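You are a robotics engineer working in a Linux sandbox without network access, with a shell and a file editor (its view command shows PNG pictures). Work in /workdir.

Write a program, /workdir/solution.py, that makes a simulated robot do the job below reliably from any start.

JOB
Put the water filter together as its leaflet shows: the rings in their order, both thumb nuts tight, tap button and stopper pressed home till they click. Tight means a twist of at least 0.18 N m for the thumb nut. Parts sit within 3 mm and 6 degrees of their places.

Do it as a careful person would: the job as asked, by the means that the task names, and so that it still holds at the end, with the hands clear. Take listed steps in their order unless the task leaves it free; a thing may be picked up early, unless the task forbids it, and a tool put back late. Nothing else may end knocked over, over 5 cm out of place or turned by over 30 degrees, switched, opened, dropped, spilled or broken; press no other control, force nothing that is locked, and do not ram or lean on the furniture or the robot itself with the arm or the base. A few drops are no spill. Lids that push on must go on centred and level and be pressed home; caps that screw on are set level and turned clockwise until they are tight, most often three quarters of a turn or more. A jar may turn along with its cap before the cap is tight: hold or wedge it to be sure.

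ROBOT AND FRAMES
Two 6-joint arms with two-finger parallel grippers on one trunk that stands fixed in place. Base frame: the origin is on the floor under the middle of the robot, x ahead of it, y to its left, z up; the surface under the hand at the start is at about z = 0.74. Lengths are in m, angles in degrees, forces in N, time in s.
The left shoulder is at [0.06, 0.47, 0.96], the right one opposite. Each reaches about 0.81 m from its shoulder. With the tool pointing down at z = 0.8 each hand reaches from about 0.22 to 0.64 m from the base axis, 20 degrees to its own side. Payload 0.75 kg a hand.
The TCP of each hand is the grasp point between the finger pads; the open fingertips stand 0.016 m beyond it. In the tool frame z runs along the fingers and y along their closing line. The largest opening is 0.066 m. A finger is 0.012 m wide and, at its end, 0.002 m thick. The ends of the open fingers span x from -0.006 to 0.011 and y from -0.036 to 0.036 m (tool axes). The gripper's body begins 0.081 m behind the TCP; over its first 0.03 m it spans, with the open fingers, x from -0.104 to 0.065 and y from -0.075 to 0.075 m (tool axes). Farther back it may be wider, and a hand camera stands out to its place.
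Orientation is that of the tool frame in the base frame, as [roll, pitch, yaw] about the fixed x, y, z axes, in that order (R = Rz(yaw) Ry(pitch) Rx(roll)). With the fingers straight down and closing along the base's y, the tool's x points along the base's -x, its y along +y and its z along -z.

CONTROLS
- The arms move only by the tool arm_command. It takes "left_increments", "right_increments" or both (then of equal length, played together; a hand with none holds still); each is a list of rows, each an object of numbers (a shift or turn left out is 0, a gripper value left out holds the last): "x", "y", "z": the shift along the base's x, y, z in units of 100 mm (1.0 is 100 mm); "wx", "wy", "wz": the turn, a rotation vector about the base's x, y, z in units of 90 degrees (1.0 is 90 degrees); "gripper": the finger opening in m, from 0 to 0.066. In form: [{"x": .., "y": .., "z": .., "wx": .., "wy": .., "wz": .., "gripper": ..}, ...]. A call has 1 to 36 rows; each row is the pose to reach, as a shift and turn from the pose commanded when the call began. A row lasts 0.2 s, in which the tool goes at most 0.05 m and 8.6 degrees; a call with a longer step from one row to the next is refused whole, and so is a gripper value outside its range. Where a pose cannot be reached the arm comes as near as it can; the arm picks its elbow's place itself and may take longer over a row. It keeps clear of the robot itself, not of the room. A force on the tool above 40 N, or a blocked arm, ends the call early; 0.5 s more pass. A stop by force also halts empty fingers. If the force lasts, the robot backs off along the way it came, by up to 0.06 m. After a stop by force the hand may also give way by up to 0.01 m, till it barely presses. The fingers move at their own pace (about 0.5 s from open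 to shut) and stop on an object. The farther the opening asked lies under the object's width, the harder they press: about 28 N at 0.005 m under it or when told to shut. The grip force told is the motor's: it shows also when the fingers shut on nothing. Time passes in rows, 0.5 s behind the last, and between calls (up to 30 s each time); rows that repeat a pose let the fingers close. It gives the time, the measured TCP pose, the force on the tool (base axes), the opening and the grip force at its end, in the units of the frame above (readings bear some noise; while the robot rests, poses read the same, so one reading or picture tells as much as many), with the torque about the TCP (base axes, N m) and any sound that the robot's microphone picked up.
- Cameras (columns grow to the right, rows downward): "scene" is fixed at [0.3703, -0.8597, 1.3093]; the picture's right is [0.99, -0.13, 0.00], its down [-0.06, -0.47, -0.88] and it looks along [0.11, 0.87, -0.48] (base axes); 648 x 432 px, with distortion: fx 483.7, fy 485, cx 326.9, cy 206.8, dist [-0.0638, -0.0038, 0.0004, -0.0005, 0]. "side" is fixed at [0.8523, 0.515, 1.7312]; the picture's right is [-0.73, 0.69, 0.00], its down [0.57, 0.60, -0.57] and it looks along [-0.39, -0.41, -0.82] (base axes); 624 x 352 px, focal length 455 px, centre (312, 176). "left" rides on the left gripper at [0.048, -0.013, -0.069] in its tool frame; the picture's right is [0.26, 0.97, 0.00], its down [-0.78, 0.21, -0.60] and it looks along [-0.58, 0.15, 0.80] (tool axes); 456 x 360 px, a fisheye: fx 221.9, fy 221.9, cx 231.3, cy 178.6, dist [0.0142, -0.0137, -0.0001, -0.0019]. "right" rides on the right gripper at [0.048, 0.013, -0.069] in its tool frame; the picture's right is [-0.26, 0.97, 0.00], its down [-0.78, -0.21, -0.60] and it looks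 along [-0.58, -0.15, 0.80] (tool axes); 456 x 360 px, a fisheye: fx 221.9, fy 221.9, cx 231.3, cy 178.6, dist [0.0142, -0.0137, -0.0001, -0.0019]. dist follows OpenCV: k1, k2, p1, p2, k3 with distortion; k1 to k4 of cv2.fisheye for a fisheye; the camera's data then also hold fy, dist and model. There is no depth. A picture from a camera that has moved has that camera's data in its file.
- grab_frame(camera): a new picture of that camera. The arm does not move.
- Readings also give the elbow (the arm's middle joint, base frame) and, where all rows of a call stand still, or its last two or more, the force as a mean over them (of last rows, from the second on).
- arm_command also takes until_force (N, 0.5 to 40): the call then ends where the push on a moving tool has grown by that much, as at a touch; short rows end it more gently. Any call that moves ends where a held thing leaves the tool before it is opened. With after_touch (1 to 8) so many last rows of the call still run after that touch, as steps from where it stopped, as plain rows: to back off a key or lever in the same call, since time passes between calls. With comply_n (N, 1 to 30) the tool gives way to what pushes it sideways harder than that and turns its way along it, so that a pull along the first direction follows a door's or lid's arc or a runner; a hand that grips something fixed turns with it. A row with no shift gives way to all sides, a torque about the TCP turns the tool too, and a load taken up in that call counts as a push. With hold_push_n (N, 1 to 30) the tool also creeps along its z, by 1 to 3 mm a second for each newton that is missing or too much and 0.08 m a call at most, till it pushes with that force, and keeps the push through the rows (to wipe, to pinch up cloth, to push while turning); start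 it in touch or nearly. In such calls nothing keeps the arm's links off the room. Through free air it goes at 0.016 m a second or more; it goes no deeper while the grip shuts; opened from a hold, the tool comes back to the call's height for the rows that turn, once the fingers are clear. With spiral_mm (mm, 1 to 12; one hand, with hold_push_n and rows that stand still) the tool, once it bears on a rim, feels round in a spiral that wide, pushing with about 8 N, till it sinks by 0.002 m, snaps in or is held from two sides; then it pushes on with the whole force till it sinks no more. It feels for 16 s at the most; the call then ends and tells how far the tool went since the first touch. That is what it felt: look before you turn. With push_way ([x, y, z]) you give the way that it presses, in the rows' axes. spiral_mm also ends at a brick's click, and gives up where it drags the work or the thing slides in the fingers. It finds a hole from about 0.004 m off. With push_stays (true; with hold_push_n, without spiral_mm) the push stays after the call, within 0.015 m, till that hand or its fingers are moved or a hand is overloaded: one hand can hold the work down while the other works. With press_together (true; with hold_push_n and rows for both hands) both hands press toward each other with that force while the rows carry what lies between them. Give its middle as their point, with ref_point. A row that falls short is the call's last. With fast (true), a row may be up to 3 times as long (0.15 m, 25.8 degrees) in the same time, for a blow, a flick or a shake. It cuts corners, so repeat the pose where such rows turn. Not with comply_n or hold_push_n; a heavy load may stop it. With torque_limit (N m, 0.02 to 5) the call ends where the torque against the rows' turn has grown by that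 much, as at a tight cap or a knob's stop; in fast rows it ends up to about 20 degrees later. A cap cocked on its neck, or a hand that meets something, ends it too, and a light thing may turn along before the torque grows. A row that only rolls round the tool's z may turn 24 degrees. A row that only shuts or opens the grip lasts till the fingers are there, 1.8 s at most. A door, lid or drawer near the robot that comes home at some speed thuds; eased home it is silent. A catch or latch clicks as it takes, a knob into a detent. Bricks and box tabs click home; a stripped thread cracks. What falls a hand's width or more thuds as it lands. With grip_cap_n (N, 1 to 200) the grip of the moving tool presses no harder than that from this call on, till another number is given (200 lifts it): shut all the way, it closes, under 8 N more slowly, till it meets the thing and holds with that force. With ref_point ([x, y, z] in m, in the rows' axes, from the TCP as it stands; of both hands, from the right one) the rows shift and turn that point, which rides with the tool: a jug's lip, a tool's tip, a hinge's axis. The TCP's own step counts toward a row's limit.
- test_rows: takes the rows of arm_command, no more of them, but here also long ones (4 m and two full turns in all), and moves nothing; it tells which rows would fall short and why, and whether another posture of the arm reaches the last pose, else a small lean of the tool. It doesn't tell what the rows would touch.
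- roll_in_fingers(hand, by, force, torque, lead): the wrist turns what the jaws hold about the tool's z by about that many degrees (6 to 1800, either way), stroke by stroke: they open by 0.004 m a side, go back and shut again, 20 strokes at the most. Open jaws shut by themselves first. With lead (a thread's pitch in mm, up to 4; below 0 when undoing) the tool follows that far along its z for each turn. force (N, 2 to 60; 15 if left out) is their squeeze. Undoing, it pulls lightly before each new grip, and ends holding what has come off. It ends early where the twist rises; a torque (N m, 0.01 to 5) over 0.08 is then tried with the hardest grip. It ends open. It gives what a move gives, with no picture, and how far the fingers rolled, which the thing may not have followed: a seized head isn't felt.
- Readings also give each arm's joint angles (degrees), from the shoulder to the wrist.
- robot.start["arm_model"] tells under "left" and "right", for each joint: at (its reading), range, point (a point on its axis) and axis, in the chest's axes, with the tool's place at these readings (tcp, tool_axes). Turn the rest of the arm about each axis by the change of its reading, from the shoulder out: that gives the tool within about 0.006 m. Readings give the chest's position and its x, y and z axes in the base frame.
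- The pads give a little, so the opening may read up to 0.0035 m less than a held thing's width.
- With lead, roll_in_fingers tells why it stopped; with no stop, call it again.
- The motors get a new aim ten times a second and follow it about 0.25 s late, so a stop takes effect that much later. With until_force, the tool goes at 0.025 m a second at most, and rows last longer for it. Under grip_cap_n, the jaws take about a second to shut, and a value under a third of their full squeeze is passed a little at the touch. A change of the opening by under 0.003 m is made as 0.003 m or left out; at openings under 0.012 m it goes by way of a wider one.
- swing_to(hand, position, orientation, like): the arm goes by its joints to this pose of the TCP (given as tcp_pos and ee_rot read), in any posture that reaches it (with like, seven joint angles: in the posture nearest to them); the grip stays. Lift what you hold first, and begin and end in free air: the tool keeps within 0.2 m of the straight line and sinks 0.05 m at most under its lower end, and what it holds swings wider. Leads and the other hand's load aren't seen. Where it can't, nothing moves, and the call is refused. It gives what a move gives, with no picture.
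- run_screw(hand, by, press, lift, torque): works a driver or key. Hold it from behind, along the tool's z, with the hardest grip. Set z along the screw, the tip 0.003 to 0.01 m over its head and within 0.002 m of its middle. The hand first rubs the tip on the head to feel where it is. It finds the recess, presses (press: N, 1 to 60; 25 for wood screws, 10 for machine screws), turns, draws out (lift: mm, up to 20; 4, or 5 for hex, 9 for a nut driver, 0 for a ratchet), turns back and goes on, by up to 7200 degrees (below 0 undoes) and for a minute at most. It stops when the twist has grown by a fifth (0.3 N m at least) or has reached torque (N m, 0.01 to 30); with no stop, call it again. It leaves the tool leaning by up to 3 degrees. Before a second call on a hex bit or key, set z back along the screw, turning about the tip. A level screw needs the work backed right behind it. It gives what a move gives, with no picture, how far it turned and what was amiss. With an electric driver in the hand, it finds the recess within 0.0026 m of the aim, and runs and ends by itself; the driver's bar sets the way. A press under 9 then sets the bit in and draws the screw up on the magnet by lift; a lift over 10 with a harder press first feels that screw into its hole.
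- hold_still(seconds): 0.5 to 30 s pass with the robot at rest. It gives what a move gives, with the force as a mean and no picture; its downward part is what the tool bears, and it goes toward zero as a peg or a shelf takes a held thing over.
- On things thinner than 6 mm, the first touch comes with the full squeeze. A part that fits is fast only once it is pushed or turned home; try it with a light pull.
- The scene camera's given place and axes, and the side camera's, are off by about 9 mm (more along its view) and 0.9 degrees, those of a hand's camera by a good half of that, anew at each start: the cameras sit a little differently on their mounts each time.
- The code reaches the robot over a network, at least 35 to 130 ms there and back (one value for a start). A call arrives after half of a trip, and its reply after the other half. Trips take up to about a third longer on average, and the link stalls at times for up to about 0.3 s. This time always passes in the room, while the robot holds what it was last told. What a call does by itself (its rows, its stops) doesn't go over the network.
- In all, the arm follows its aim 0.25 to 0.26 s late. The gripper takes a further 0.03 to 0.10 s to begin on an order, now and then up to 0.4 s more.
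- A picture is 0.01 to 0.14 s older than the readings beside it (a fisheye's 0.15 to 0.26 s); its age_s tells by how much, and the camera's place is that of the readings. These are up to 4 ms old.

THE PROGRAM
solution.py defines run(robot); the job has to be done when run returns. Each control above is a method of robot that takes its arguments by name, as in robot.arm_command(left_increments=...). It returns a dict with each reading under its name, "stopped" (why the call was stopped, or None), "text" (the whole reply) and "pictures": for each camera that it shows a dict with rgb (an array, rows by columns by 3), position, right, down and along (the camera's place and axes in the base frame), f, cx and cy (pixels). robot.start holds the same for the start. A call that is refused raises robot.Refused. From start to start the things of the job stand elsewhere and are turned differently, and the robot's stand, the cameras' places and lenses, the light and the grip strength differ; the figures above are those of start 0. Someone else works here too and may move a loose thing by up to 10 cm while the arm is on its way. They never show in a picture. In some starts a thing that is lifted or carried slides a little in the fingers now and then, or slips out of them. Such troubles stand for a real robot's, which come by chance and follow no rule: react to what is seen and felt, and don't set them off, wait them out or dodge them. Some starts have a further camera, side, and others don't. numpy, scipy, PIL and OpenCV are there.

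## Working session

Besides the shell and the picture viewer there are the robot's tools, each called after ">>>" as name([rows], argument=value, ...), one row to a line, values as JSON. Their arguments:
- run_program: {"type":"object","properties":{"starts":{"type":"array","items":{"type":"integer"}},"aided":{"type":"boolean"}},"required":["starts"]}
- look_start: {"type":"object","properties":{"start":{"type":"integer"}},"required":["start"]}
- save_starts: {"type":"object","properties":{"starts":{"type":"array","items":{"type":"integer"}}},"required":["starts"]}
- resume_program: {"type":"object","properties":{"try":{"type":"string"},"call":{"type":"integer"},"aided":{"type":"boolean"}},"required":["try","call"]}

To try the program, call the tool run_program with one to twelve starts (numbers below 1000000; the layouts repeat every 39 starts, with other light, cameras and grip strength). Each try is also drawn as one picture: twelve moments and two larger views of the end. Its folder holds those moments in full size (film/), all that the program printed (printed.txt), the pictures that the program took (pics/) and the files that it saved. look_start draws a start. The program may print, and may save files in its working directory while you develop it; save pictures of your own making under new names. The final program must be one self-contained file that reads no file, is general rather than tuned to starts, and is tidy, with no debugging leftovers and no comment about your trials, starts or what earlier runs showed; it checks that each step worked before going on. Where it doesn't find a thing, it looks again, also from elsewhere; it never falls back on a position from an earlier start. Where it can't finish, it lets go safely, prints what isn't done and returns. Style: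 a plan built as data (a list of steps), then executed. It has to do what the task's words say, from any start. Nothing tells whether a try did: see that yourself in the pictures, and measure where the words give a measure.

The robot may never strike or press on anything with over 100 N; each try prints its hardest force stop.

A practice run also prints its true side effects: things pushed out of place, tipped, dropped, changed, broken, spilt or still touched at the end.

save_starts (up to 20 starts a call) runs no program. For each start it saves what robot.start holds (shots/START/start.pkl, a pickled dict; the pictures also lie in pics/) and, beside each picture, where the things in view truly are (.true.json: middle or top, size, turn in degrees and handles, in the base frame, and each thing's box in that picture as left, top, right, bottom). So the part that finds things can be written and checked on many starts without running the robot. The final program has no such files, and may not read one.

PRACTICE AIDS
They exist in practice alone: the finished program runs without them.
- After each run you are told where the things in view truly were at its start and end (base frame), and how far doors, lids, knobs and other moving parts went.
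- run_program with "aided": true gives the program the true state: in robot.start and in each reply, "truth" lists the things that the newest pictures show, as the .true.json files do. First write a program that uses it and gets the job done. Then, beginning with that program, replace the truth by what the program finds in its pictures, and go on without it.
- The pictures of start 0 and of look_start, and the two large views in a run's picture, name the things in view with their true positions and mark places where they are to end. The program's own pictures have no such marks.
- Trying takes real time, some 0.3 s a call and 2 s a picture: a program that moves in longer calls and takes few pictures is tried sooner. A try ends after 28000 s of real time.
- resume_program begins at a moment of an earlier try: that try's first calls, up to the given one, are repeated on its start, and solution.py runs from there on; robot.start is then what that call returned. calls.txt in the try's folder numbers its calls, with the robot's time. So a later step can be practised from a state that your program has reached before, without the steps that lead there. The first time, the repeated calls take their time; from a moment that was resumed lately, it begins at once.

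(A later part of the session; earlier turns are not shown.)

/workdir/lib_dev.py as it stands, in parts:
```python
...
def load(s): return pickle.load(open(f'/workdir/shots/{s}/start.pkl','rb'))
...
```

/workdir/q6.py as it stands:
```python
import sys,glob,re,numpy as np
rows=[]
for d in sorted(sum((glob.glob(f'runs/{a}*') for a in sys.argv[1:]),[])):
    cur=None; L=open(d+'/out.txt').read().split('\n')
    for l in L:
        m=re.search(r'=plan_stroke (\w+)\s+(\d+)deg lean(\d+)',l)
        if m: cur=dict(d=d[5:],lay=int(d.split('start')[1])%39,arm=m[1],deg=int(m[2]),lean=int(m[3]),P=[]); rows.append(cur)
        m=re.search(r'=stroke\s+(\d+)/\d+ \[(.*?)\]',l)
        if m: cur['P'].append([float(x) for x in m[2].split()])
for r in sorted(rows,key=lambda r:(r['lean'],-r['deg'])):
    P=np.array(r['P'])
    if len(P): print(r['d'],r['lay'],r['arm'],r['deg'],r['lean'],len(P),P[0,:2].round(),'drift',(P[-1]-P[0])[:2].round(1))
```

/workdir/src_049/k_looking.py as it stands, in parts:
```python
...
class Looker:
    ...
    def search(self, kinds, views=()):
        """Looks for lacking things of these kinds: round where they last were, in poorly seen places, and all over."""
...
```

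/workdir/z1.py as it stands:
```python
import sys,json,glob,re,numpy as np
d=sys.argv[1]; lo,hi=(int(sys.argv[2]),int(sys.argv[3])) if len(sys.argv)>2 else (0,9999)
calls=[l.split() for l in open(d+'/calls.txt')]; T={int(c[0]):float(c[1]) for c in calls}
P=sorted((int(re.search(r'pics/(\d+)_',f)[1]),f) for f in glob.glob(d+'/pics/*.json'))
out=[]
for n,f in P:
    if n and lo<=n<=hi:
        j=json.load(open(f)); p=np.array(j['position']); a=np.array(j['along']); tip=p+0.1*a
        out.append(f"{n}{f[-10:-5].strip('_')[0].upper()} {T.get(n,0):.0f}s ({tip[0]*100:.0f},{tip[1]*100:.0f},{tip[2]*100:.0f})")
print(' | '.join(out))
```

```bash
cd /workdir; awk '/^tighten/{f=1} f' runs/050_start304/out.txt | cut -c1-170 | head -110; python q6.py 050 047 048
```

```text
tighten [717 1196s] tighten a thumb nut 39
  =plan_stroke right  112deg lean42 
  =close_in 3.425e-05 aside[-0.4  0.1] 
  =stroke   27/27 [553.3 -65.5 971.7] a0.79 off[-1.6 -0.5  1.7] M0.24  
  =stroke   27/27 [553.2 -66.3 971.2] a0.20 off[-2.   0.5  0.1] M0.25  
  =stroke   27/27 [553.1 -66.  970.8] a0.22 off[-1.3  0.2 -2.5] M0.3  
  =stroke   27/27 [553.2 -66.3 970.3] a0.20 off[-2.2 -1.2 -0.2] M0.28  
  =stroke   27/27 [553.1 -66.7 970.2] a0.44 off[-0.6  0.3  5.2] M0.3  
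  =stroke   27/27 [553.3 -66.4 969.7] a0.18 off[-2.2  0.2  5.4] M0.25  
  =stroke   27/27 [552.8 -66.8 969.5] a0.26 off[-0.9  0.8  3.7] M0.26  
  =stroke   27/27 [552.6 -67.  968.9] a0.17 off[-1.2  0.3  2. ] M0.23  
  =stroke   27/27 [552.5 -67.1 968.7] a0.25 off[-0.5  1.4  0. ] M0.24  
  =stroke   27/27 [552.5 -66.7 968. ] a0.25 off[-2.3  1.   6.9] M0.24  
  =stroke   27/27 [552.5 -67.7 967.7] a0.21 off[ 0.5  2.2 -0.8] M0.11  
  =stroke   27/27 [552.7 -67.  967.3] a0.37 off[-0.9 -0.8  2.2] M0.27  
  =stroke   27/27 [552.8 -67.6 967. ] a0.27 off[2.  1.4 2. ] M0.17  
  =stroke   27/27 [552.9 -68.1 966.7] a0.37 off[-0.9  0.9  6.8] M0.21  
  =stroke   27/27 [552.8 -67.7 966.3] a0.34 off[-1.6  1.7  2.8] M0.22  
  =stroke   27/27 [552.8 -68.1 965.8] a0.32 off[-0.   0.4  2.1] M0.29  
  =stroke   27/27 [553.5 -67.7 965.5] a0.40 off[-0.7  0.6 -0.4] M0.22  
  =stroke   27/27 [553.6 -68.6 965.3] a0.31 off[-0.2  0.9 -0.5] M0.14  
  =stroke   27/27 [552.8 -68.  964.7] a0.32 off[-1.1  0.2  2.8] M0.23  
  =stroke   27/27 [553.1 -68.7 964.4] a0.33 off[-0.6  0.1  2. ] M0.28  
  !! 850 None stopped in row 24 (right hand): the torque grew by the amount asked; the commanded pose is now the measured one
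  =stroke   22/27 [553.1 -69.3 964.1] a0.27 off[-0.2  1.7 -1. ] M-0.5  
  !! 856 None stopped in row 26 (right hand): the held thing left the tool; the commanded pose is now the measured one
  =stroke   23/27 [552.3 -68.7 963.9] a0.34 off[-22.3  18.3  -3.7] M-0.1  
  XX stroke Trouble the fingers missed the thumb nut
recover [862 1587s] 
find_base_again [867 1594s] 
  =measure_base  False [550.4 -25.9] -177.3 a0.10 
  =measure_base  False [550.4 -25.9] -177.3 a0.28 
  XX find_base_again Trouble the filter's base is not where it was
recover [933 1743s] 
find_base_again [936 1750s] 
  =measure_base  False [550.4 -25.9] -177.3 a0.10 
  =measure_base  False [550.4 -25.9] -177.3 a0.28 
  XX find_base_again Trouble the filter's base is not where it was
recover [1000 1892s] 
find_base_again [1003 1899s] 
  =measure_base  False [550.4 -25.9] -177.3 a0.10 
  =measure_base  False [550.4 -25.9] -177.3 a0.29 
  XX find_base_again Trouble the filter's base is not where it was
recover [1066 2039s] 
find_base_again [1069 2046s] 
  =measure_base  False [550.4 -25.9] -177.3 a0.10 
  =measure_base  False [550.4 -25.9] -177.3 a0.29 
  XX find_base_again Trouble the filter's base is not where it was
recover [1133 2190s] 
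find_base_again [1136 2197s] 
  =measure_base  False [550.4 -25.9] -177.3 a0.09 
  =measure_base  True [582.  -50.5] -167.3 a0.39 
  =measure_base  True [581.7 -50.5] -152.8 a0.28 
tighten [1215 2390s] tighten a thumb nut 39
  =plan_stroke right  100deg lean48 
  =close_in -0.0003096 aside[ 0.  -0.1] 
  !! 1228 None stopped in row 3 (right hand): the torque grew by the amount asked; the commanded pose is now the measured one
  =stroke   0/24 [600.2 -84.4 963.9] a0.34 off[-1.5  1.4  5.7] M-0.27  
  =stroke   24/24 [600.8 -84.7 963.8] a0.40 off[3.4 1.7 0.2] M0.21  
  !! 1240 None stopped in row 3 (right hand): the torque grew by the amount asked; the commanded pose is now the measured one
  =stroke   0/24 [601.7 -83.6 963.4] a0.42 off[-1.6 -1.2  3.3] M-0.23  
  !! 1245 None stopped in row 14 (right hand): the torque grew by the amount asked; the commanded pose is now the measured one
  =stroke   12/24 [601.7 -83.9 964. ] a0.55 off[ 3.7 -1.5 -1. ] M-0.34  
  !! 1251 None stopped in row 3 (right hand): the torque grew by the amount asked; the commanded pose is now the measured one
  =stroke   0/24 [600.8 -87.1 963.9] a0.27 off[-0.6  4.1  0.8] M-0.38  
  find_base_again [1257 2457s] 
    =measure_base  True [583.4 -52.5] -155.4 a0.46 
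  =check  1 miss[-1.  -0.4  0. ] a0.81  
tighten [1271 2503s] tighten a thumb nut -39
  =plan_stroke right  84deg lean48 
  =close_in 0.000793 aside[ 0.7 -1.1] 
  =stroke   20/20 [567.3 -17.  971.5] a0.81 off[-0.9  0.3  3.2] M0.24  
  =stroke   20/20 [567.5 -16.  971.1] a0.42 off[0.3 0.5 3. ] M0.24  
  =stroke   20/20 [566.8 -15.9 970.8] a0.40 off[-0.2  0.7  4.3] M0.21  
  =stroke   20/20 [567.1 -16.5 970.5] a0.40 off[-1.7  0.5  2.8] M0.15  
  =stroke   20/20 [567.1 -16.1 970.3] a0.41 off[-0.1  2.1  3.4] M0.24  
  =stroke   20/20 [566.9 -15.6 970. ] a0.38 off[-0.4  1.   6.7] M0.3  
  =stroke   20/20 [567.  -15.3 969.6] a0.44 off[-0.8  0.1  2.2] M0.24  
  =stroke   20/20 [566.7 -15.6 969.4] a0.43 off[0.6 0.9 1.5] M0.32  
  =stroke   20/20 [566.9 -15.6 969.2] a0.43 off[-0.  -0.1 -2. ] M0.28  
  =stroke   20/20 [566.7 -15.6 968.9] a0.40 off[-0.8  0.8  2.4] M0.29  
  =stroke   20/20 [566.4 -15.4 968.3] a0.43 off[-1.2 -0.   2.8] M0.19  
  =stroke   20/20 [566.1 -15.3 968.3] a0.39 off[ 0.1  1.1 -1.7] M0.28  
  =stroke   20/20 [566.3 -15.7 968. ] a0.44 off[0.5 0.3 0.6] M0.28  
  =stroke   20/20 [566.2 -15.4 967.6] a0.42 off[ 0.6 -0.5  3.4] M0.3  
  =stroke   20/20 [566.1 -15.7 967.5] a0.44 off[-1.7  1.5 -2. ] M0.21  
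  =stroke   20/20 [565.7 -15.4 967. ] a0.34 off[-1.2  0.4 -3.2] M0.22  
  =stroke   20/20 [565.6 -15.5 966.8] a0.34 off[0.2 1.6 3.7] M0.27  
  =stroke   20/20 [565.4 -15.2 966.5] a0.43 off[-0.6 -0.4 -0.5] M0.28  
  =stroke   20/20 [565.1 -15.1 966.5] a0.36 off[-0.8  0.5  2. ] M0.23  
  =stroke   20/20 [564.8 -15.  965.8] a0.32 off[-0.3  0.3  1.4] M0.27  
  =stroke   20/20 [564.2 -15.2 965.9] a0.35 off[ 0.3 -0.5  1.2] M0.34  
  =stroke   20/20 [564.7 -15.  965.4] a0.36 off[-1.4  1.1 -1.7] M0.26  
  =stroke   20/20 [564.  -14.5 965.2] a0.36 off[-0.3  0.3  2.2] M0.11  
  =stroke   20/20 [564.  -14.4 965. ] a0.34 off[0.1 0.9 0.6] M0.27  
  =stroke   20/20 [563.7 -14.3 964.6] a0.34 off[-0.2 -0.5  0.7] M0.16  
  =stroke   20/20 [563.4 -14.9 964.4] a0.34 off[-0.2  1.2  0.9] M0.25  
  =stroke   20/20 [562.5 -14.7 964.1] a0.31 off[-0.9  0.7 -0.4] M0.16  
  =stroke   20/20 [562.2 -14.8 963.8] a0.48 off[-0.3  0.2  1.6] M0.3  
  !! 1451 None stopped in row 5 (right hand): the torque grew by the amount asked; the commanded pose is now the measured one
  =stroke   2/20 [562.2 -14.7 963.6] a0.41 off[0.7 0.2 2.2] M-0.29  
  !! 1457 None stopped in row 5 (right hand): the torque grew by the amount asked; the commanded pose is now the measured one
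  =stroke   3/20 [559.8 -15.2 964.7] a0.40 off[ 9.6 -9.2 -0.5] M-0.35  
  find_base_again [1465 2943s] 
    =measure_base  True [579.8 -59. ] -160.6 a0.35 
  =check  1 miss[-1.2 -1.7  0. ] a0.78  
fit [1481 2994s] fit the upper tank 0
  search [1481 2994s] 
  =inspect upper tank[524.2, 426.6, 803.7]t8 from upper tank[524.3, 424.6, 804.6]t7  
  =plan_move left lean8 c0.1 ->([0.4, 0.19, 0.8], 0)  cpu6
047_start251 17 right 240 0 11 [436. -80.] drift [-1.7 -2.5]
047_start258 24 right 240 0 11 [433. -86.] drift [-1.1 -1. ]
047_start271 37 right 240 0 11 [ 397. -159.] drift [-0.4 -1.5]
047_start271 37 right 240 0 11 [398. -83.] drift [-0.3 -0.1]
048_start273 0 left 240 0 11 [436. 133.] drift [-0.8  2.4]
048_start281 8 right 240 0 11 [ 491. -148.] drift [ 0.7 -0.4]
048_start283 10 left 240 0 11 [439.  98.] drift [-1.2  1.8]
048_start286 13 right 240 0 11 [356. -66.] drift [-0.4  0. ]
048_start289 16 left 240 0 11 [422. 110.] drift [-2.6  3.1]
048_start291 18 right 240 0 11 [ 478. -157.] drift [0.4 0.1]
048_start292 19 left 240 0 11 [429. 111.] drift [-2.   2.8]
048_start286 13 left 240 6 11 [360.  11.] drift [-0.7  3.6]
048_start288 15 right 240 6 11 [438. -77.] drift [-0.2 -2.3]
048_start276 3 right 184 6 14 [442. -70.] drift [ 3.1 -2.5]
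048_start273 0 left 164 6 16 [434.  56.] drift [-0.7 -0.7]
048_start287 14 right 160 18 16 [483. -91.] drift [-0.3 -0.6]
047_start246 12 right 152 18 18 [439. -45.] drift [ 1.  -2.2]
048_start289 16 left 152 18 17 [426.  31.] drift [-2.   0.6]
048_start291 18 right 148 18 18 [477. -80.] drift [-1.1  0.2]
048_start292 19 left 148 18 18 [432.  32.] drift [-2.4  0.5]
047_start258 24 left 144 24 2 [430.  16.] drift [-0.1  0. ]
050_start305 32 left 144 24 18 [509. 102.] drift [0.5 0.4]
048_start283 10 left 128 24 20 [445.  19.] drift [-2.6  1. ]
048_start277 4 right 124 24 20 [521. -92.] drift [ 1.4 -0.9]
047_start246 12 left 148 30 17 [442.  29.] drift [-0.6  2. ]
047_start258 24 right 144 30 18 [433. -10.] drift [-1.3 -0.2]
048_start281 8 right 144 30 18 [495. -70.] drift [0.7 0.9]
047_start243 9 left 136 30 18 [519.  93.] drift [-1.3  1.5]
047_start251 17 right 132 30 19 [437.  -4.] drift [-2.5 -1.6]
048_start288 15 right 132 30 19 [439.   2.] drift [-2.5 -0.2]
050_start294 21 right 132 30 19 [492. -54.] drift [ 0.6 -2.4]
047_start256 22 right 128 30 19 [531. -94.] drift [-0.8 -0.2]
048_start276 3 left 128 30 20 [445.   5.] drift [-0.8  3.5]
047_start235 1 right 120 30 21 [515. -64.] drift [-1.  -4.8]
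048_start275 2 left 120 30 22 [522.  68.] drift [-1.3  1.8]
047_start239 5 right 124 36 20 [532. -74.] drift [ 0.4 -4.1]
047_start254 20 right 120 36 21 [543. -81.] drift [-1.6 -3.4]
050_start294 21 left 120 36 21 [486.  22.] drift [-2.   3.1]
048_start287 14 right 116 36 21 [484. -14.] drift [-1.6  0.1]
050_start305 32 left 116 42 22 [507.  24.] drift [-5.   0.4]
047_start265 31 right 112 42 23 [552. -66.] drift [ 2.7 -4.8]
047_start272 38 right 112 42 22 [531. -40.] drift [-1.7 -5.8]
050_start304 31 right 112 42 22 [553. -66.] drift [-1.  -3.2]
048_start277 4 right 108 42 2 [516. -10.] drift [1.  0.3]
047_start235 1 left 104 42 26 [516.   9.] drift [-2.6  4.6]
047_start272 38 left 104 42 25 [536.  32.] drift [-1.6  4.3]
048_start275 2 right 104 42 25 [509.  -4.] drift [-1.9 -3.6]
047_start243 9 left 100 42 28 [526.  14.] drift [-4.1  0.9]
048_start277 4 right 112 48 22 [521. -15.] drift [-2.9 -8.9]
047_start241 7 left 108 48 24 [548.  36.] drift [-3.2  5.1]
047_start241 7 right 104 48 25 [552. -34.] drift [-1.7 -9. ]
047_start239 5 right 100 48 26 [531.   1.] drift [-2.9  0.8]
047_start256 22 right 100 48 27 [ 608. -102.] drift [ 0.2 -4.4]
050_start304 31 right 100 48 5 [600. -84.] drift [ 0.6 -2.7]
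047_start254 20 right 96 48 26 [541.  -5.] drift [-7.7  1.8]
047_start265 31 left 92 48 27 [552.   6.] drift [-1.5 14.5]
050_start304 31 right 84 48 30 [567. -17.] drift [-7.5  1.8]
```

```bash
cd /workdir; for r in 047_start258 048_start277; do echo == $r; awk '/^tighten/{f=1} /^fit/{f=0} f' runs/$r/out.txt | cut -c1-150 | grep -B4 -A14 "left the tool" | head -30; done; for s in 294 304; do echo; echo == $s; python z1.py runs/049_start$s 760 1400 | sed 's/ [0-9]*s / /g' | cut -c1-3800; done
```

```text
== 047_start258
  =stroke   35/35 [432.3 -10.6 965.2] a0.30 off[ 1.  -0.8  1.2] M0.2  
  =stroke   35/35 [431.9 -10.8 964.9] a0.35 off[0.  0.1 5.2] M0.25  
  !! 1099 None stopped in row 16 (right hand): the torque grew by the amount asked; the commanded pose is now the measured one
  =stroke   14/35 [431.9 -10.4 964.2] a0.32 off[ 0.1 -1.4  2.4] M-0.46  
  !! 1106 None stopped in row 12 (right hand): the held thing left the tool; the commanded pose is now the measured one
  =stroke   28/35 [432.  -10.2 964.2] a0.67 off[-16.8   8.2  -2.4] M-0.12  
  XX stroke Trouble the fingers missed the thumb nut
recover [1111 2264s] 
find_base_again [1114 2268s] 
  =measure_base  False [433.1 -49.9] 179.7 a0.10 
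  =measure_base  True [421.8 -22.5] 167.7 a0.49 
  =measure_base  True [422.2 -22.6] 166.9 a0.44 
tighten [1191 2445s] tighten a thumb nut -39
  =plan_stroke left  144deg lean24 
  =close_in 0.0009807 aside[-0.2 -0.7] 
  !! 1204 None stopped in row 5 (left hand): the torque grew by the amount asked; the commanded pose is now the measured one
  =stroke   2/35 [429.6  15.9 964.8] a0.33 off[-0.1  0.6  1.1] M-0.54  
  !! 1209 None stopped in row 4 (left hand): the torque grew by the amount asked; the commanded pose is now the measured one
  =stroke   2/35 [429.5  15.9 965. ] a0.78 off[1.1 2.4 0.3] M-0.44  
== 048_start277
  !! 1021 None stopped in row 25 (right hand): the torque grew by the amount asked; the commanded pose is now the measured one
  =stroke   23/27 [518.4 -15.9 964. ] a0.55 off[-0.1  0.2  0.8] M-0.56  
  !! 1026 None stopped in row 15 (right hand): the torque grew by the amount asked; the commanded pose is now the measured one
  =stroke   13/27 [517.7 -24.  964. ] a0.44 off[-5.1 13.  -0.2] M-0.49  
  !! 1030 None stopped in row 3 (right hand): the held thing left the tool; the commanded pose is now the measured one
  XX stroke Stopped the right arm was stopped: stopped in row 3 (right hand): the held thing left the tool; the commanded pose is now the measured one
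recover [1031 2073s] 
find_base_again [1034 2077s] 
  =measure_base  False [521.2 -54. ] -179.3 a0.17 
  =measure_base  True [510.8 -48.6] 174.4 a0.57 
  =measure_base  True [510.8 -48.7] 174.3 a0.49 
tighten [1115 2283s] tighten a thumb nut -39
  =plan_stroke right  108deg lean42 
  =close_in -0.002234 aside[-0.4  0.1] 
  !! 1130 None stopped in row 4 (right hand): the torque grew by the amount asked; the commanded pose is now the measured one
  =stroke   1/26 [516.2 -10.3 963.7] a0.29 off[-2.7 -2.7  3. ] M-0.46  
  !! 1135 None stopped in row 4 (right hand): the torque grew by the amount asked; the commanded pose is now the measured one
  =stroke   1/26 [517.2 -10.  964. ] a0.31 off[-4.  -0.4 -0.2] M-0.55  
  find_base_again [1142 2318s] 
    =measure_base  True [509.9 -48.2] 175.3 a0.51 

== 294
761R (49,-5,98) | 768R (49,-5,98) | 776R (49,-5,98) | 783R (49,-5,98) | 790R (49,-5,98) | 798R (49,-5,98) | 805R (49,-5,98) | 812R (49,-5,98) | 819R (49,-5,98) | 827R (49,-5,98) | 834R (49,-5,98) | 841R (49,-5,98) | 848R (49,-5,98) | 856R (49,-5,98) | 863R (49,-5,98) | 870R (49,-5,97) | 877R (49,-5,97) | 885R (49,-5,97) | 892R (49,-5,97) | 897R (50,-5,102) | 899R (48,-7,104) | 902L (48,3,104) | 904L (37,-4,102) | 907R (50,-11,99) | 910L (47,6,103) | 912L (49,1,102) | 926L (50,2,98) | 933L (50,2,98) | 940L (49,2,99) | 947L (50,2,98) | 954L (49,2,98) | 962L (49,2,98) | 969L (49,2,98) | 976L (49,2,98) | 983L (49,2,98) | 990L (49,2,98) | 998L (49,2,98) | 1005L (49,2,98) | 1012L (49,2,98) | 1019L (49,2,98) | 1026L (49,2,98) | 1033L (49,2,98) | 1041L (49,2,98) | 1048L (49,2,98) | 1055L (49,2,98) | 1062L (49,2,98) | 1068L (49,2,98) | 1074L (49,2,98) | 1081R (45,-8,104) | 1084L (47,3,104) | 1087R (50,-11,99) | 1090L (37,-4,102) | 1094R (47,-9,103) | 1097L (30,53,103) | 1099L (28,47,104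) | 1101L (48,49,103) | 1103L (58,32,102) | 1105L (49,15,102) | 1107L (33,0,105) | 1109L (29,13,105) | 1111L (28,30,102) | 1113L (29,21,104) | 1115L (55,26,104) | 1117L (35,40,104) | 1120L (50,53,103) | 1123R (31,-53,103) | 1125R (29,-47,104) | 1127R (48,-49,103) | 1129R (58,-32,102) | 1131R (49,-15,102) | 1133R (33,-0,105) | 1135R (29,-13,105) | 1137R (28,-30,102) | 1139R (29,-21,104) | 1141R (55,-26,104) | 1143R (35,-40,104) | 1145R (50,-53,102) | 1147R (44,-4,104) | 1150L (44,7,104) | 1152L (34,-0,102) | 1155R (46,-7,99) | 1158L (47,11,99) | 1160L (48,1,101) | 1170L (48,2,98) | 1177L (48,2,98) | 1189R (41,-4,104) | 1192L (48,10,100) | 1195R (48,-6,99) | 1198L (37,3,105) | 1200L (43,9,103) | 1202L (31,53,103) | 1204L (28,47,104) | 1206L (48,50,103) | 1208L (58,32,102) | 1210L (49,15,102) | 1212L (33,0,105) | 1214L (29,13,104) | 1216L (27,30,102) | 1218L (29,20,104) | 1220L (55,26,104) | 1222L (35,40,104) | 1224L (50,53,103) | 1228R (31,-53,103) | 1230R (29,-47,104) | 1232R (48,-49,103) | 1234R (58,-32,102) | 1236R (49,-15,102) | 1238R (33,-0,104) | 1240R (29,-13,104) | 1242R (28,-30,103) | 1244R (29,-20,104) | 1246R (55,-26,104) | 1248R (35,-40,104) | 1250R (50,-53,102) | 1252R (43,-4,104) | 1255L (46,11,101) | 1258R (47,-7,100) | 1261L (47,11,100) | 1264L (36,0,102) | 1266L (50,1,102) | 1278L (50,2,98) | 1283L (50,2,98) | 1289L (50,1,102) | 1291L (53,34,97) | 1294L (54,45,91) | 1297L (61,42,89) | 1308L (61,42,89) | 1310L (48,8,109) | 1313R (46,-3,104) | 1315R (39,1,104) | 1317R (47,-7,100) | 1320R (36,4,102) | 1322R (45,-6,102) | 1333L (48,8,99) | 1343L (48,8,99) | 1349L (49,8,103) | 1351L (44,6,109) | 1354R (47,-10,105) | 1357R (52,-29,90) | 1359R (53,-40,84) | 1361R (55,-31,83) | 1373R (54,-32,82) | 1375R (47,0,105) | 1378L (46,9,103) | 1380L (39,2,105) | 1382L (47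,11,100) | 1385L (37,5,103) | 1387L (41,4,105) | 1398R (47,0,103)

== 304
761L (56,-0,101) | 772L (56,-0,101) | 780L (57,-0,101) | 783R (59,-44,81) | 785R (53,-48,77) | 787R (58,-45,82) | 798R (57,-45,82) | 800R (57,-6,103) | 812R (57,-6,100) | 818R (57,-6,103) | 821L (34,26,78) | 823L (33,35,76) | 825L (34,30,79) | 840L (34,30,79) | 842L (55,1,101) | 856L (56,2,98) | 862L (55,2,102) | 865R (56,-6,103) | 876R (56,-6,98) | 882R (56,-6,98) | 888R (56,-6,98) | 895R (56,-6,98) | 901R (56,-6,98) | 907R (56,-6,98) | 913R (56,-6,98) | 919R (56,-6,98) | 926R (56,-6,98) | 932R (56,-6,97) | 938R (56,-6,97) | 944R (56,-6,98) | 950R (56,-6,97) | 957R (56,-6,97) | 963R (56,-6,97) | 969R (56,-6,97) | 975R (56,-6,97) | 981R (56,-6,97) | 988R (56,-6,97) | 994R (56,-6,97) | 1000R (56,-6,97) | 1005R (56,-6,97) | 1010R (56,-6,102) | 1012R (52,-9,103) | 1015L (55,6,101) | 1018R (51,-13,99) | 1023L (44,-6,102) | 1026L (53,7,100) | 1029L (56,-0,103) | 1045L (56,-0,99) | 1051L (56,0,99) | 1057L (56,0,99) | 1063L (56,0,99) | 1070L (56,0,99) | 1076L (56,0,98) | 1082L (56,0,99) | 1088L (56,0,98) | 1094L (56,0,98) | 1100L (56,0,98) | 1106L (56,0,98) | 1113L (56,0,98) | 1119L (56,0,98) | 1125L (56,0,98) | 1131L (56,1,98) | 1137L (56,1,98) | 1143L (56,1,98) | 1149L (56,1,98) | 1156L (56,1,98) | 1162L (56,1,98) | 1168L (56,1,98) | 1174L (56,1,98) | 1180L (56,1,98) | 1186L (56,1,98) | 1192L (56,1,98) | 1198L (56,1,98) | 1204L (56,1,98) | 1210L (56,1,98) | 1222R (52,-9,104) | 1225L (55,6,101) | 1228R (51,-13,99) | 1232L (44,-7,102) | 1235L (52,7,100) | 1238L (31,53,103) | 1240L (29,47,104) | 1243L (49,49,103) | 1245L (58,32,102) | 1247L (49,15,102) | 1249L (33,0,105) | 1251L (30,13,104) | 1253L (28,30,103) | 1255L (29,20,104) | 1257L (55,26,104) | 1259L (36,40,104) | 1261L (50,53,102) | 1264R (31,-53,103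) | 1266R (29,-47,104) | 1268R (49,-49,103) | 1270R (58,-32,102) | 1272R (49,-15,102) | 1274R (33,-0,105) | 1276R (30,-13,105) | 1278R (28,-30,102) | 1280R (29,-20,104) | 1282R (55,-26,104) | 1284R (35,-40,104) | 1286R (50,-53,103) | 1288R (50,-8,104) | 1291L (53,6,100) | 1294R (50,-13,99) | 1297L (46,-2,105) | 1301R (43,-4,103) | 1303R (47,-1,102) | 1315R (46,-1,97) | 1321R (46,-1,97) | 1327R (48,-1,103) | 1330L (53,40,97) | 1332L (48,51,91) | 1334L (60,38,90) | 1347L (60,38,90) | 1349L (42,-3,110) | 1359L (42,-3,100) | 1364L (42,-3,103) | 1367R (48,-6,110) | 1370L (52,10,106) | 1373R (54,-30,90) | 1375R (54,-42,83) | 1378R (56,-31,84) | 1388R (56,-31,83) | 1390R (51,1,106) | 1393L (50,3,105) | 1395L (50,2,105) | 1398L (45,-1,104) | 1400L (51,5,102)
```

```bash
cd /workdir; cat > z4.py <<'EOF'
import sys,pickle,numpy as np
np.set_printoptions(precision=2,suppress=True,linewidth=200)
L=pickle.load(open(sys.argv[1]+'/log.pkl','rb')); h=sys.argv[2]
for i in range(int(sys.argv[3]),int(sys.argv[4])):
    n,k,r=L[i]
    if n=='arm_command':
        print(i,len(k.get(h+'_increments',[])),'TL' if 'torque_limit' in k else '  ',np.array(r[h+'_tcp_pos'])*1e3,np.array(r[h+'_ee_rot']),'F',r[h+'_force'],'M',r[h+'_moment'],'op',r[h+'_opening'],r[h+'_grasp_force'],np.array(r[h+'_joint angles']).round(),(r['stopped'] or '')[15:50])
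    else: print(i,n)
EOF
python z4.py runs/050_start304 right 838 866
```

```text
838 29 TL [551.  -59.  987.8] [-178.9   45.9  168.2] F [-5.3, -9.5, 4.6] M [-0.04, 0.1, 0.23] op 0.0284 32.8 [ 52.  50.   0.  37. -42.  75.  68.] 
839 2    [551.1 -59.3 987.9] [-178.8   45.9  168.1] F [9.5, 14.2, 5.4] M [0.07, 0.2, -0.11] op 0.0284 33.1 [ 52.  50.   0.  37. -42.  75.  68.] 
840 3    [550.6 -58.7 987.5] [-178.9   45.7  168.1] F [1.1, 1.1, -1.1] M [-0.02, -0.07, -0.09] op 0.0384 0.1 [ 52.  50.   0.  37. -42.  75.  68.] 
841 16    [557.9 -71.7 972.6] [-174.7   39.4  -83.5] F [-17.8, -8.1, -2.2] M [-0.05, -0.03, -0.17] op 0.0384 0.1 [ 29.  48.   0.  40.  35.  73. -71.] 
842 3    [558.4 -71.2 972.7] [-174.3   39.8  -83.1] F [13.5, 6.8, 7.0] M [-0.34, 0.13, 0.02] op 0.0264 33.1 [ 29.  48.   0.  40.  36.  72. -71.] 
843 grab_frame
844 29 TL [551.8 -59.5 986.4] [-178.7   45.5  168.4] F [-7.4, -11.8, 5.1] M [0.22, -0.26, 0.28] op 0.0264 32.9 [ 52.  50.   0.  37. -42.  75.  68.] 
845 2    [551.7 -59.7 986.6] [-178.6   45.6  168.3] F [7.0, 7.2, 1.5] M [-0.04, 0.21, 0.05] op 0.0264 33.0 [ 52.  50.   0.  37. -42.  75.  68.] 
846 3    [551.4 -59.5 986.5] [-178.7   45.5  168.3] F [-5.1, -7.6, -4.2] M [0.0, -0.12, 0.07] op 0.0384 0.1 [ 52.  50.   0.  37. -42.  75.  68.] 
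847 16    [558.2 -70.7 972.8] [-174.7   39.7  -83.8] F [-18.2, -9.0, -2.3] M [0.1, 0.04, -0.17] op 0.0384 0.0 [ 29.  48.   0.  40.  35.  72. -71.] 
848 3    [558.2 -70.7 972.8] [-174.7   39.7  -83.7] F [-10.3, -6.2, 0.0] M [0.13, 0.02, -0.09] op 0.0284 33.3 [ 29.  48.   0.  40.  35.  72. -71.] 
849 grab_frame
850 29 TL [550.7 -59.7 985.1] [-177.    45.3 -173. ] F [0.8, 3.4, 2.5] M [-0.17, -0.03, -0.5] op 0.0264 32.7 [ 49.  39.   0.  57. -38.  56.  57.] 24 (right hand): the torque grew by
851 3    [550.4 -58.4 982.5] [-176.8   45.6 -172. ] F [-1.3, -1.5, -1.5] M [0.09, -0.14, 0.01] op 0.0382 0.0 [ 49.  39.   0.  58. -39.  55.  57.] 
852 14    [558.4 -71.6 969.1] [-174.5   39.5  -82.7] F [-12.9, -6.0, -1.3] M [-0.08, 0.16, -0.05] op 0.0384 0.0 [ 29.  49.   0.  40.  36.  73. -72.] 
853 3    [558.1 -73.2 970.2] [-174.3   39.5  -83.5] F [12.5, 5.6, -1.4] M [0.13, -0.04, 0.0] op 0.0384 0.1 [ 29.  48.   0.  42.  35.  72. -72.] 
854 3    [557.7 -73.4 970.3] [-174.5   39.4  -83.6] F [1.1, 1.3, -1.0] M [0.14, -0.12, 0.16] op 0.0264 33.1 [ 29.  48.   0.  42.  35.  72. -71.] 
855 grab_frame
856 29 TL [529.8 -43.6 980.6] [-178.    44.5 -178.3] F [8.8, 13.3, 1.7] M [0.06, -0.03, -0.1] op 0.0 23.1 [ 52.  41.   0.  53. -40.  62.  63.] 26 (right hand): the held thing lef
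857 3    [528.2 -41.1 979.8] [-178.2   44.5 -177.9] F [8.2, 10.7, 0.2] M [-0.01, -0.04, 0.12] op 0.038 0.0 [ 53.  41.   0.  54. -40.  61.  63.] 
858 14    [563.9 -83.  974. ] [-174.5   38.9  -84.1] F [-20.1, -13.0, -0.7] M [-0.08, -0.12, -0.37] op 0.0376 0.0 [ 28.  48.   0.  40.  35.  73. -71.] 
859 3    [564.  -79.5 972.3] [-174.7   40.   -84.4] F [-3.9, -8.5, 4.6] M [-0.07, -0.03, -0.24] op 0.0376 0.0 [ 28.  48.   0.  41.  36.  72. -71.] 
860 3    [540.4 -49.6 971.6] [-174.6   39.7  -81.3] F [12.3, 9.2, 1.6] M [-0.09, 0.04, 0.09] op 0.038 0.1 [ 31.  48.   0.  41.  35.  72. -71.] 
861 3    [540.5 -49.7 969.9] [-174.7   39.7  -81.6] F [14.2, 8.9, 0.3] M [0.02, 0.01, 0.06] op 0.0 25.9 [ 31.  48.   0.  41.  35.  72. -71.] 
862 2    [525.9 -30.9 972.3] [-174.1   39.9  -79.1] F [-14.1, -9.3, -1.9] M [0.03, -0.11, 0.04] op 0.0 26.0 [ 33.  48.   0.  40.  35.  72. -71.] 
863 3    [526.7 -30.7 972.7] [-173.9   40.   -79.1] F [-2.9, -2.0, 1.1] M [-0.07, 0.05, 0.15] op 0.012 0.1 [ 33.  48.   0.  40.  35.  71. -71.] 
864 4    [514.  -12.5 987.7] [-173.9   40.   -77.4] F [-17.5, -12.3, -4.6] M [0.14, -0.1, 0.07] op 0.012 0.1 [ 35.  50.   0.  34.  35.  75. -68.] 
865 3    [527.  -30.7 979.2] [-175.3   39.5  -80.6] F [20.5, 14.2, 2.5] M [-0.14, 0.12, -0.05] op 0.012 0.1 [ 34.  49.   0.  36.  34.  74. -68.] 
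```

```bash
cd /workdir; cat > z5.py <<'EOF'
import sys,glob,re,numpy as np
for d in sorted(sum((glob.glob(f'runs/{a}*') for a in sys.argv[1:]),[])):
    try: L=open(d+'/out.txt').read().split('\n')
    except: continue
    cur=None; T=''
    for l in L+['=plan_stroke x 0deg lean0']:
        m=re.search(r'=plan_stroke (\w+)\s+(\d+)deg lean(\d+)',l)
        if m:
            if cur and cur['s']:
                k=next((i for i,s in enumerate(cur['s']) if s[0]),len(cur['s']))
                print(d[5:8],d.split('start')[1],cur['h'],f'n{k}',' | '.join(f"{s[0]} {s[1]} z{s[2]:.1f} d{s[3]:.0f} M{s[4]}" for s in cur['s'][k:k+6]))
            cur=dict(h=f'{m[1][0]}{m[2]}/{m[3]}',s=[])
        m=re.search(r'stopped in row (\d+).*?: the (\w+)',l)
        if m: T=m[2][0].upper()+m[1]
        m=re.search(r'=stroke\s+(\d+/\d+) \[(.*?)\].*off\[(.*?)\] M(\S+)',l)
        if m: cur['s'].append((T,m[1],float(m[2].split()[2])-900,np.hypot(*[float(x) for x in m[3].split()[:2]]),m[4])); T=''
EOF
python z5.py 046 047 048 050
```

```text
046 196 r120/30 n0 H7 29/29 z71.8 d2 M0.27 |  29/29 z71.2 d2 M0.27 |  29/29 z70.7 d1 M0.27 |  29/29 z70.1 d3 M0.06 |  29/29 z69.7 d1 M0.25 |  29/29 z69.2 d2 M0.18
046 196 l104/42 n23 T26 24/25 z64.1 d2 M0.11 | T9 7/25 z63.9 d0 M-0.22
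046 200 r104/48 n22 T22 20/25 z63.8 d2 M-0.4 | T3 0/25 z63.6 d3 M-0.47
046 200 l76/54 n18 T20 17/18 z66.1 d4 M0.12 |  18/18 z66.0 d4 M0.25 |  18/18 z65.6 d3 M0.16 |  18/18 z65.6 d3 M0.2 |  18/18 z65.2 d2 M0.2 |  18/18 z65.1 d3 M0.24
046 201 r240/0 n9 T16 33/59 z63.4 d2 M-0.61 | T3 0/59 z63.4 d2 M-0.7
046 201 r208/6 n10 T23 47/51 z64.5 d0 M-0.47 | T6 4/51 z64.3 d0 M-0.48
046 206 r116/42 n20 T11 8/28 z64.1 d3 M-0.39 | T17 15/28 z64.4 d1 M-0.38 | T4 0/28 z64.1 d0 M-0.62
046 206 l116/42 n20 T14 12/28 z64.4 d1 M-0.41 | T4 1/28 z64.4 d1 M-0.73
046 207 r156/12 n14 T11 28/38 z65.2 d2 M-0.43 | T3 1/38 z64.1 d2 M-0.44
046 207 l152/24 n15 T10 6/37 z64.9 d2 M-0.36 | T7 5/37 z65.0 d2 M-0.46
046 219 r240/0 n0 F2 59/59 z72.6 d2 M0.18 |  59/59 z71.3 d1 M0.15 |  59/59 z70.3 d2 M0.17 |  59/59 z69.8 d3 M0.14 |  59/59 z68.6 d2 M0.12 |  59/59 z68.8 d1 M0.13
046 219 r148/30 n16 T19 17/36 z64.8 d2 M-0.45 | T10 8/36 z64.5 d2 M-0.4
046 221 r240/0 n9 T11 48/59 z65.2 d2 M-0.58 | T7 4/59 z65.0 d2 M-0.25
046 221 r140/18 n16 T6 21/34 z64.7 d1 M-0.41 | T3 0/34 z64.1 d1 M-0.65
046 224 r140/24 n16 T5 20/34 z64.8 d1 M-0.53 | T4 2/34 z64.3 d1 M-0.11
046 224 l116/36 n19 T26 24/28 z64.5 d2 M-0.37 | T11 9/28 z63.9 d2 M-0.49
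046 228 r136/30 n16 T4 19/33 z64.1 d2 M-0.35 | T4 2/33 z64.1 d1 M-0.3
046 228 r104/42 n23 T18 16/25 z63.7 d2 M-0.61 | T13 11/25 z63.7 d1 M-0.47 | T4 1/25 z63.5 d1 M-0.63
046 229 r216/6 n10 T28 26/53 z65.3 d1 M-0.14 | T7 5/53 z65.1 d0 M-0.08
046 229 l132/30 n17 T3 16/32 z64.8 d1 M-0.72 | T15 13/32 z64.7 d4 M-0.44 | T4 2/32 z64.4 d2 M-0.55
046 231 r124/30 n18 T6 19/30 z64.4 d2 M-0.55 | T7 4/30 z64.2 d1 M-0.27
046 231 r100/48 n24 T16 14/24 z63.6 d1 M-0.46 | T14 12/24 z63.6 d2 M-0.61 | T4 2/24 z63.6 d3 M-0.57
047 235 r120/30 n19 T9 22/29 z63.7 d1 M-0.53 | T3 1/29 z64.0 d1 M-0.74
047 235 l104/42 n23 T22 20/25 z64.2 d3 M-0.58 | T16 13/25 z64.1 d2 M-0.5 | T4 2/25 z64.2 d2 M-0.21
047 239 r124/36 n18 T12 25/30 z64.1 d2 M-0.67 | T7 5/30 z64.0 d1 M-0.4
047 239 r100/48 n24 T14 11/24 z64.0 d1 M-0.6 | T6 4/24 z63.8 d2 M-0.46
047 241 r104/48 n22 T15 13/25 z64.1 d1 M-0.36 | T15 13/25 z63.9 d1 M-0.24 | T3 0/25 z64.1 d2 M-0.6
047 241 l108/48 n21 T16 13/26 z63.9 d1 M-0.43 | T13 10/26 z64.0 d2 M-0.59 | T3 0/26 z64.0 d0 M-0.76
047 243 l100/42 n24 T14 12/24 z64.3 d2 M-0.49 |  24/24 z64.8 d2 M0.11 | T3 0/24 z64.1 d2 M-0.34 | T3 0/24 z64.5 d1 M-0.35
047 243 l136/30 n16 T8 22/33 z64.5 d2 M-0.36 | T7 4/33 z64.7 d1 M-0.68
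047 246 r152/18 n15 T8 6/37 z64.0 d2 M-0.66 | T9 25/37 z65.0 d3 M-0.5 | T6 3/37 z65.0 d3 M-0.34
047 246 l148/30 n15 T8 24/36 z64.0 d1 M-0.6 | T6 4/36 z64.4 d1 M-0.44
047 251 r240/0 n9 T16 34/59 z64.4 d1 M-0.37 | T4 1/59 z64.5 d1 M-0.4
047 251 r132/30 n17 T4 17/32 z64.8 d1 M-0.69 | T9 6/32 z64.4 d4 M-0.51
047 254 r120/36 n19 T16 28/29 z63.6 d3 M-0.02 | T11 8/29 z63.4 d3 M-0.39
047 254 r96/48 n24 T13 11/23 z63.5 d1 M-0.52 | T7 5/23 z63.3 d2 M-0.4
047 256 r100/48 n24 T14 11/24 z64.0 d1 M-0.46 | T15 12/24 z64.1 d1 M-0.22 | T5 3/24 z64.0 d3 M-0.3
047 256 r128/30 n17 T13 27/31 z64.2 d0 M-0.24 | T9 6/31 z64.2 d3 M-0.41
047 258 r240/0 n9 T9 47/59 z64.3 d2 M-0.31 | T5 2/59 z63.8 d1 M-0.6
047 258 r144/30 n16 T16 14/35 z64.2 d1 M-0.46 | H12 28/35 z64.2 d19 M-0.12
047 258 l144/24 n0 T5 2/35 z64.8 d1 M-0.54 | T4 2/35 z65.0 d3 M-0.44
047 265 r112/42 n20 T26 23/27 z63.9 d2 M-0.49 | T16 13/27 z63.7 d3 M-0.43 | T5 2/27 z64.0 d4 M-0.34
047 265 l92/48 n24 T15 13/22 z64.1 d1 M-0.35 | T13 11/22 z64.1 d0 M-0.57 | T8 6/22 z63.8 d2 M-0.36
047 271 r240/0 n9 T17 55/59 z65.6 d0 M-0.5 | T3 0/59 z65.1 d1 M-0.55
047 271 r240/0 n9 T19 57/59 z65.5 d1 M-0.31 | T3 0/59 z65.1 d1 M-0.31
047 272 r112/42 n20 T22 20/27 z64.3 d2 M-0.75 | T3 1/27 z64.2 d1 M-0.47
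047 272 l104/42 n9 T27 24/25 z68.6 d1 M0.15 |  25/25 z68.3 d0 M0.24 |  25/25 z68.0 d2 M0.28 |  25/25 z67.8 d1 M0.22 |  25/25 z67.4 d1 M0.34 |  25/25 z67.1 d2 M0.3
048 273 l164/6 n14 T3 0/40 z65.1 d1 M-0.73 | T4 2/40 z65.2 d1 M-0.5
048 273 l240/0 n9 T9 47/59 z65.8 d2 M-0.25 | T4 1/59 z64.6 d1 M-0.22
048 275 r104/42 n22 T14 12/25 z64.0 d1 M-0.39 | T15 12/25 z64.0 d2 M-0.38 | T4 2/25 z63.9 d2 M-0.61
048 275 l120/30 n19 T3 15/29 z64.5 d2 M-0.62 | T3 15/29 z64.6 d2 M-0.71 | T8 5/29 z64.9 d1 M-0.26
048 276 r184/6 n12 T18 16/45 z64.4 d2 M-0.44 | T9 7/45 z65.0 d1 M-0.55
048 276 l128/30 n18 T6 4/31 z64.6 d2 M-0.2 | T5 3/31 z64.3 d2 M-0.43
048 277 r124/24 n18 T12 25/30 z64.4 d3 M-0.51 | T7 4/30 z64.1 d2 M-0.38
048 277 r112/48 n20 T25 23/27 z64.0 d0 M-0.56 | T15 13/27 z64.0 d14 M-0.49
048 277 r108/42 n0 T4 1/26 z63.7 d4 M-0.46 | T4 1/26 z64.0 d4 M-0.55
048 281 r240/0 n9 T20 37/59 z64.6 d1 M-0.55 | T6 4/59 z64.8 d2 M-0.32
048 281 r144/30 n16 T19 17/35 z64.6 d1 M-0.11 | T3 0/35 z64.5 d3 M-0.62
048 283 l128/24 n18 T4 2/31 z65.1 d1 M-0.23 | T3 0/31 z64.9 d0 M-0.8
048 283 l240/0 n9 T10 28/59 z65.1 d1 M-0.21 | T9 6/59 z65.5 d3 M-0.48
048 286 r240/0 n0 H7 59/59 z71.9 d1 M0.08 |  59/59 z70.6 d1 M0.15 |  59/59 z71.2 d1 M0.18 |  59/59 z69.4 d0 M0.17 |  59/59 z68.5 d0 M0.12 |  59/59 z67.7 d1 M0.14
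048 286 l240/6 n9 T7 45/59 z64.7 d0 M-0.45 | T5 3/59 z64.0 d0 M-0.31
048 287 r160/18 n14 T9 7/39 z64.7 d1 M-0.1 | T3 0/39 z64.4 d2 M-0.51
048 287 r116/36 n19 T20 18/28 z64.3 d1 M-0.37 | T6 4/28 z64.0 d1 M-0.22
048 288 r240/6 n9 T10 48/59 z65.6 d0 M-0.36 | T6 4/59 z65.8 d1 M-0.82
048 288 r132/30 n17 T13 11/32 z64.4 d1 M-0.09 | T3 0/32 z64.5 d1 M-0.42
048 289 l152/18 n15 T15 13/37 z65.2 d2 M-0.44 | T5 3/37 z64.8 d2 M-0.5
048 289 l240/0 n9 T13 31/59 z65.2 d1 M-0.38 | T3 0/59 z65.2 d1 M-0.12
048 291 r240/0 n9 T15 33/59 z65.4 d1 M-0.51 | T3 0/59 z64.3 d3 M-0.11
048 291 r148/18 n16 T18 16/36 z64.4 d1 M-0.44 | T9 7/36 z64.4 d2 M-0.45
048 292 l148/18 n16 T9 6/36 z64.0 d0 M-0.22 | T8 4/36 z63.6 d1 M-0.47
048 292 l240/0 n9 T14 32/59 z64.1 d1 M-0.68 | T3 0/59 z63.5 d3 M-0.21
050 294 r132/30 n17 T17 15/32 z63.9 d1 M-0.19 | T6 4/32 z64.0 d1 M-0.64
050 294 l120/36 n19 T7 19/29 z64.0 d2 M-0.59 | T3 0/29 z63.8 d1 M-0.2
050 304 r112/42 n20 T24 22/27 z64.1 d2 M-0.5 | H26 23/27 z63.9 d29 M-0.1
050 304 r100/48 n0 T3 0/24 z63.9 d2 M-0.27 |  24/24 z63.8 d4 M0.21 | T3 0/24 z63.4 d2 M-0.23 | T14 12/24 z64.0 d4 M-0.34 | T3 0/24 z63.9 d4 M-0.38
050 304 r84/48 n28 T5 2/20 z63.6 d1 M-0.29 | T5 3/20 z64.7 d13 M-0.35
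050 305 l116/42 n19 T29 27/28 z64.6 d3 M-0.01 | T18 15/28 z64.2 d3 M-0.44 | T8 6/28 z65.0 d4 M-0.3
050 305 l144/24 n16 T19 17/35 z64.6 d1 M-0.42 | T9 6/35 z64.8 d1 M-0.62
```

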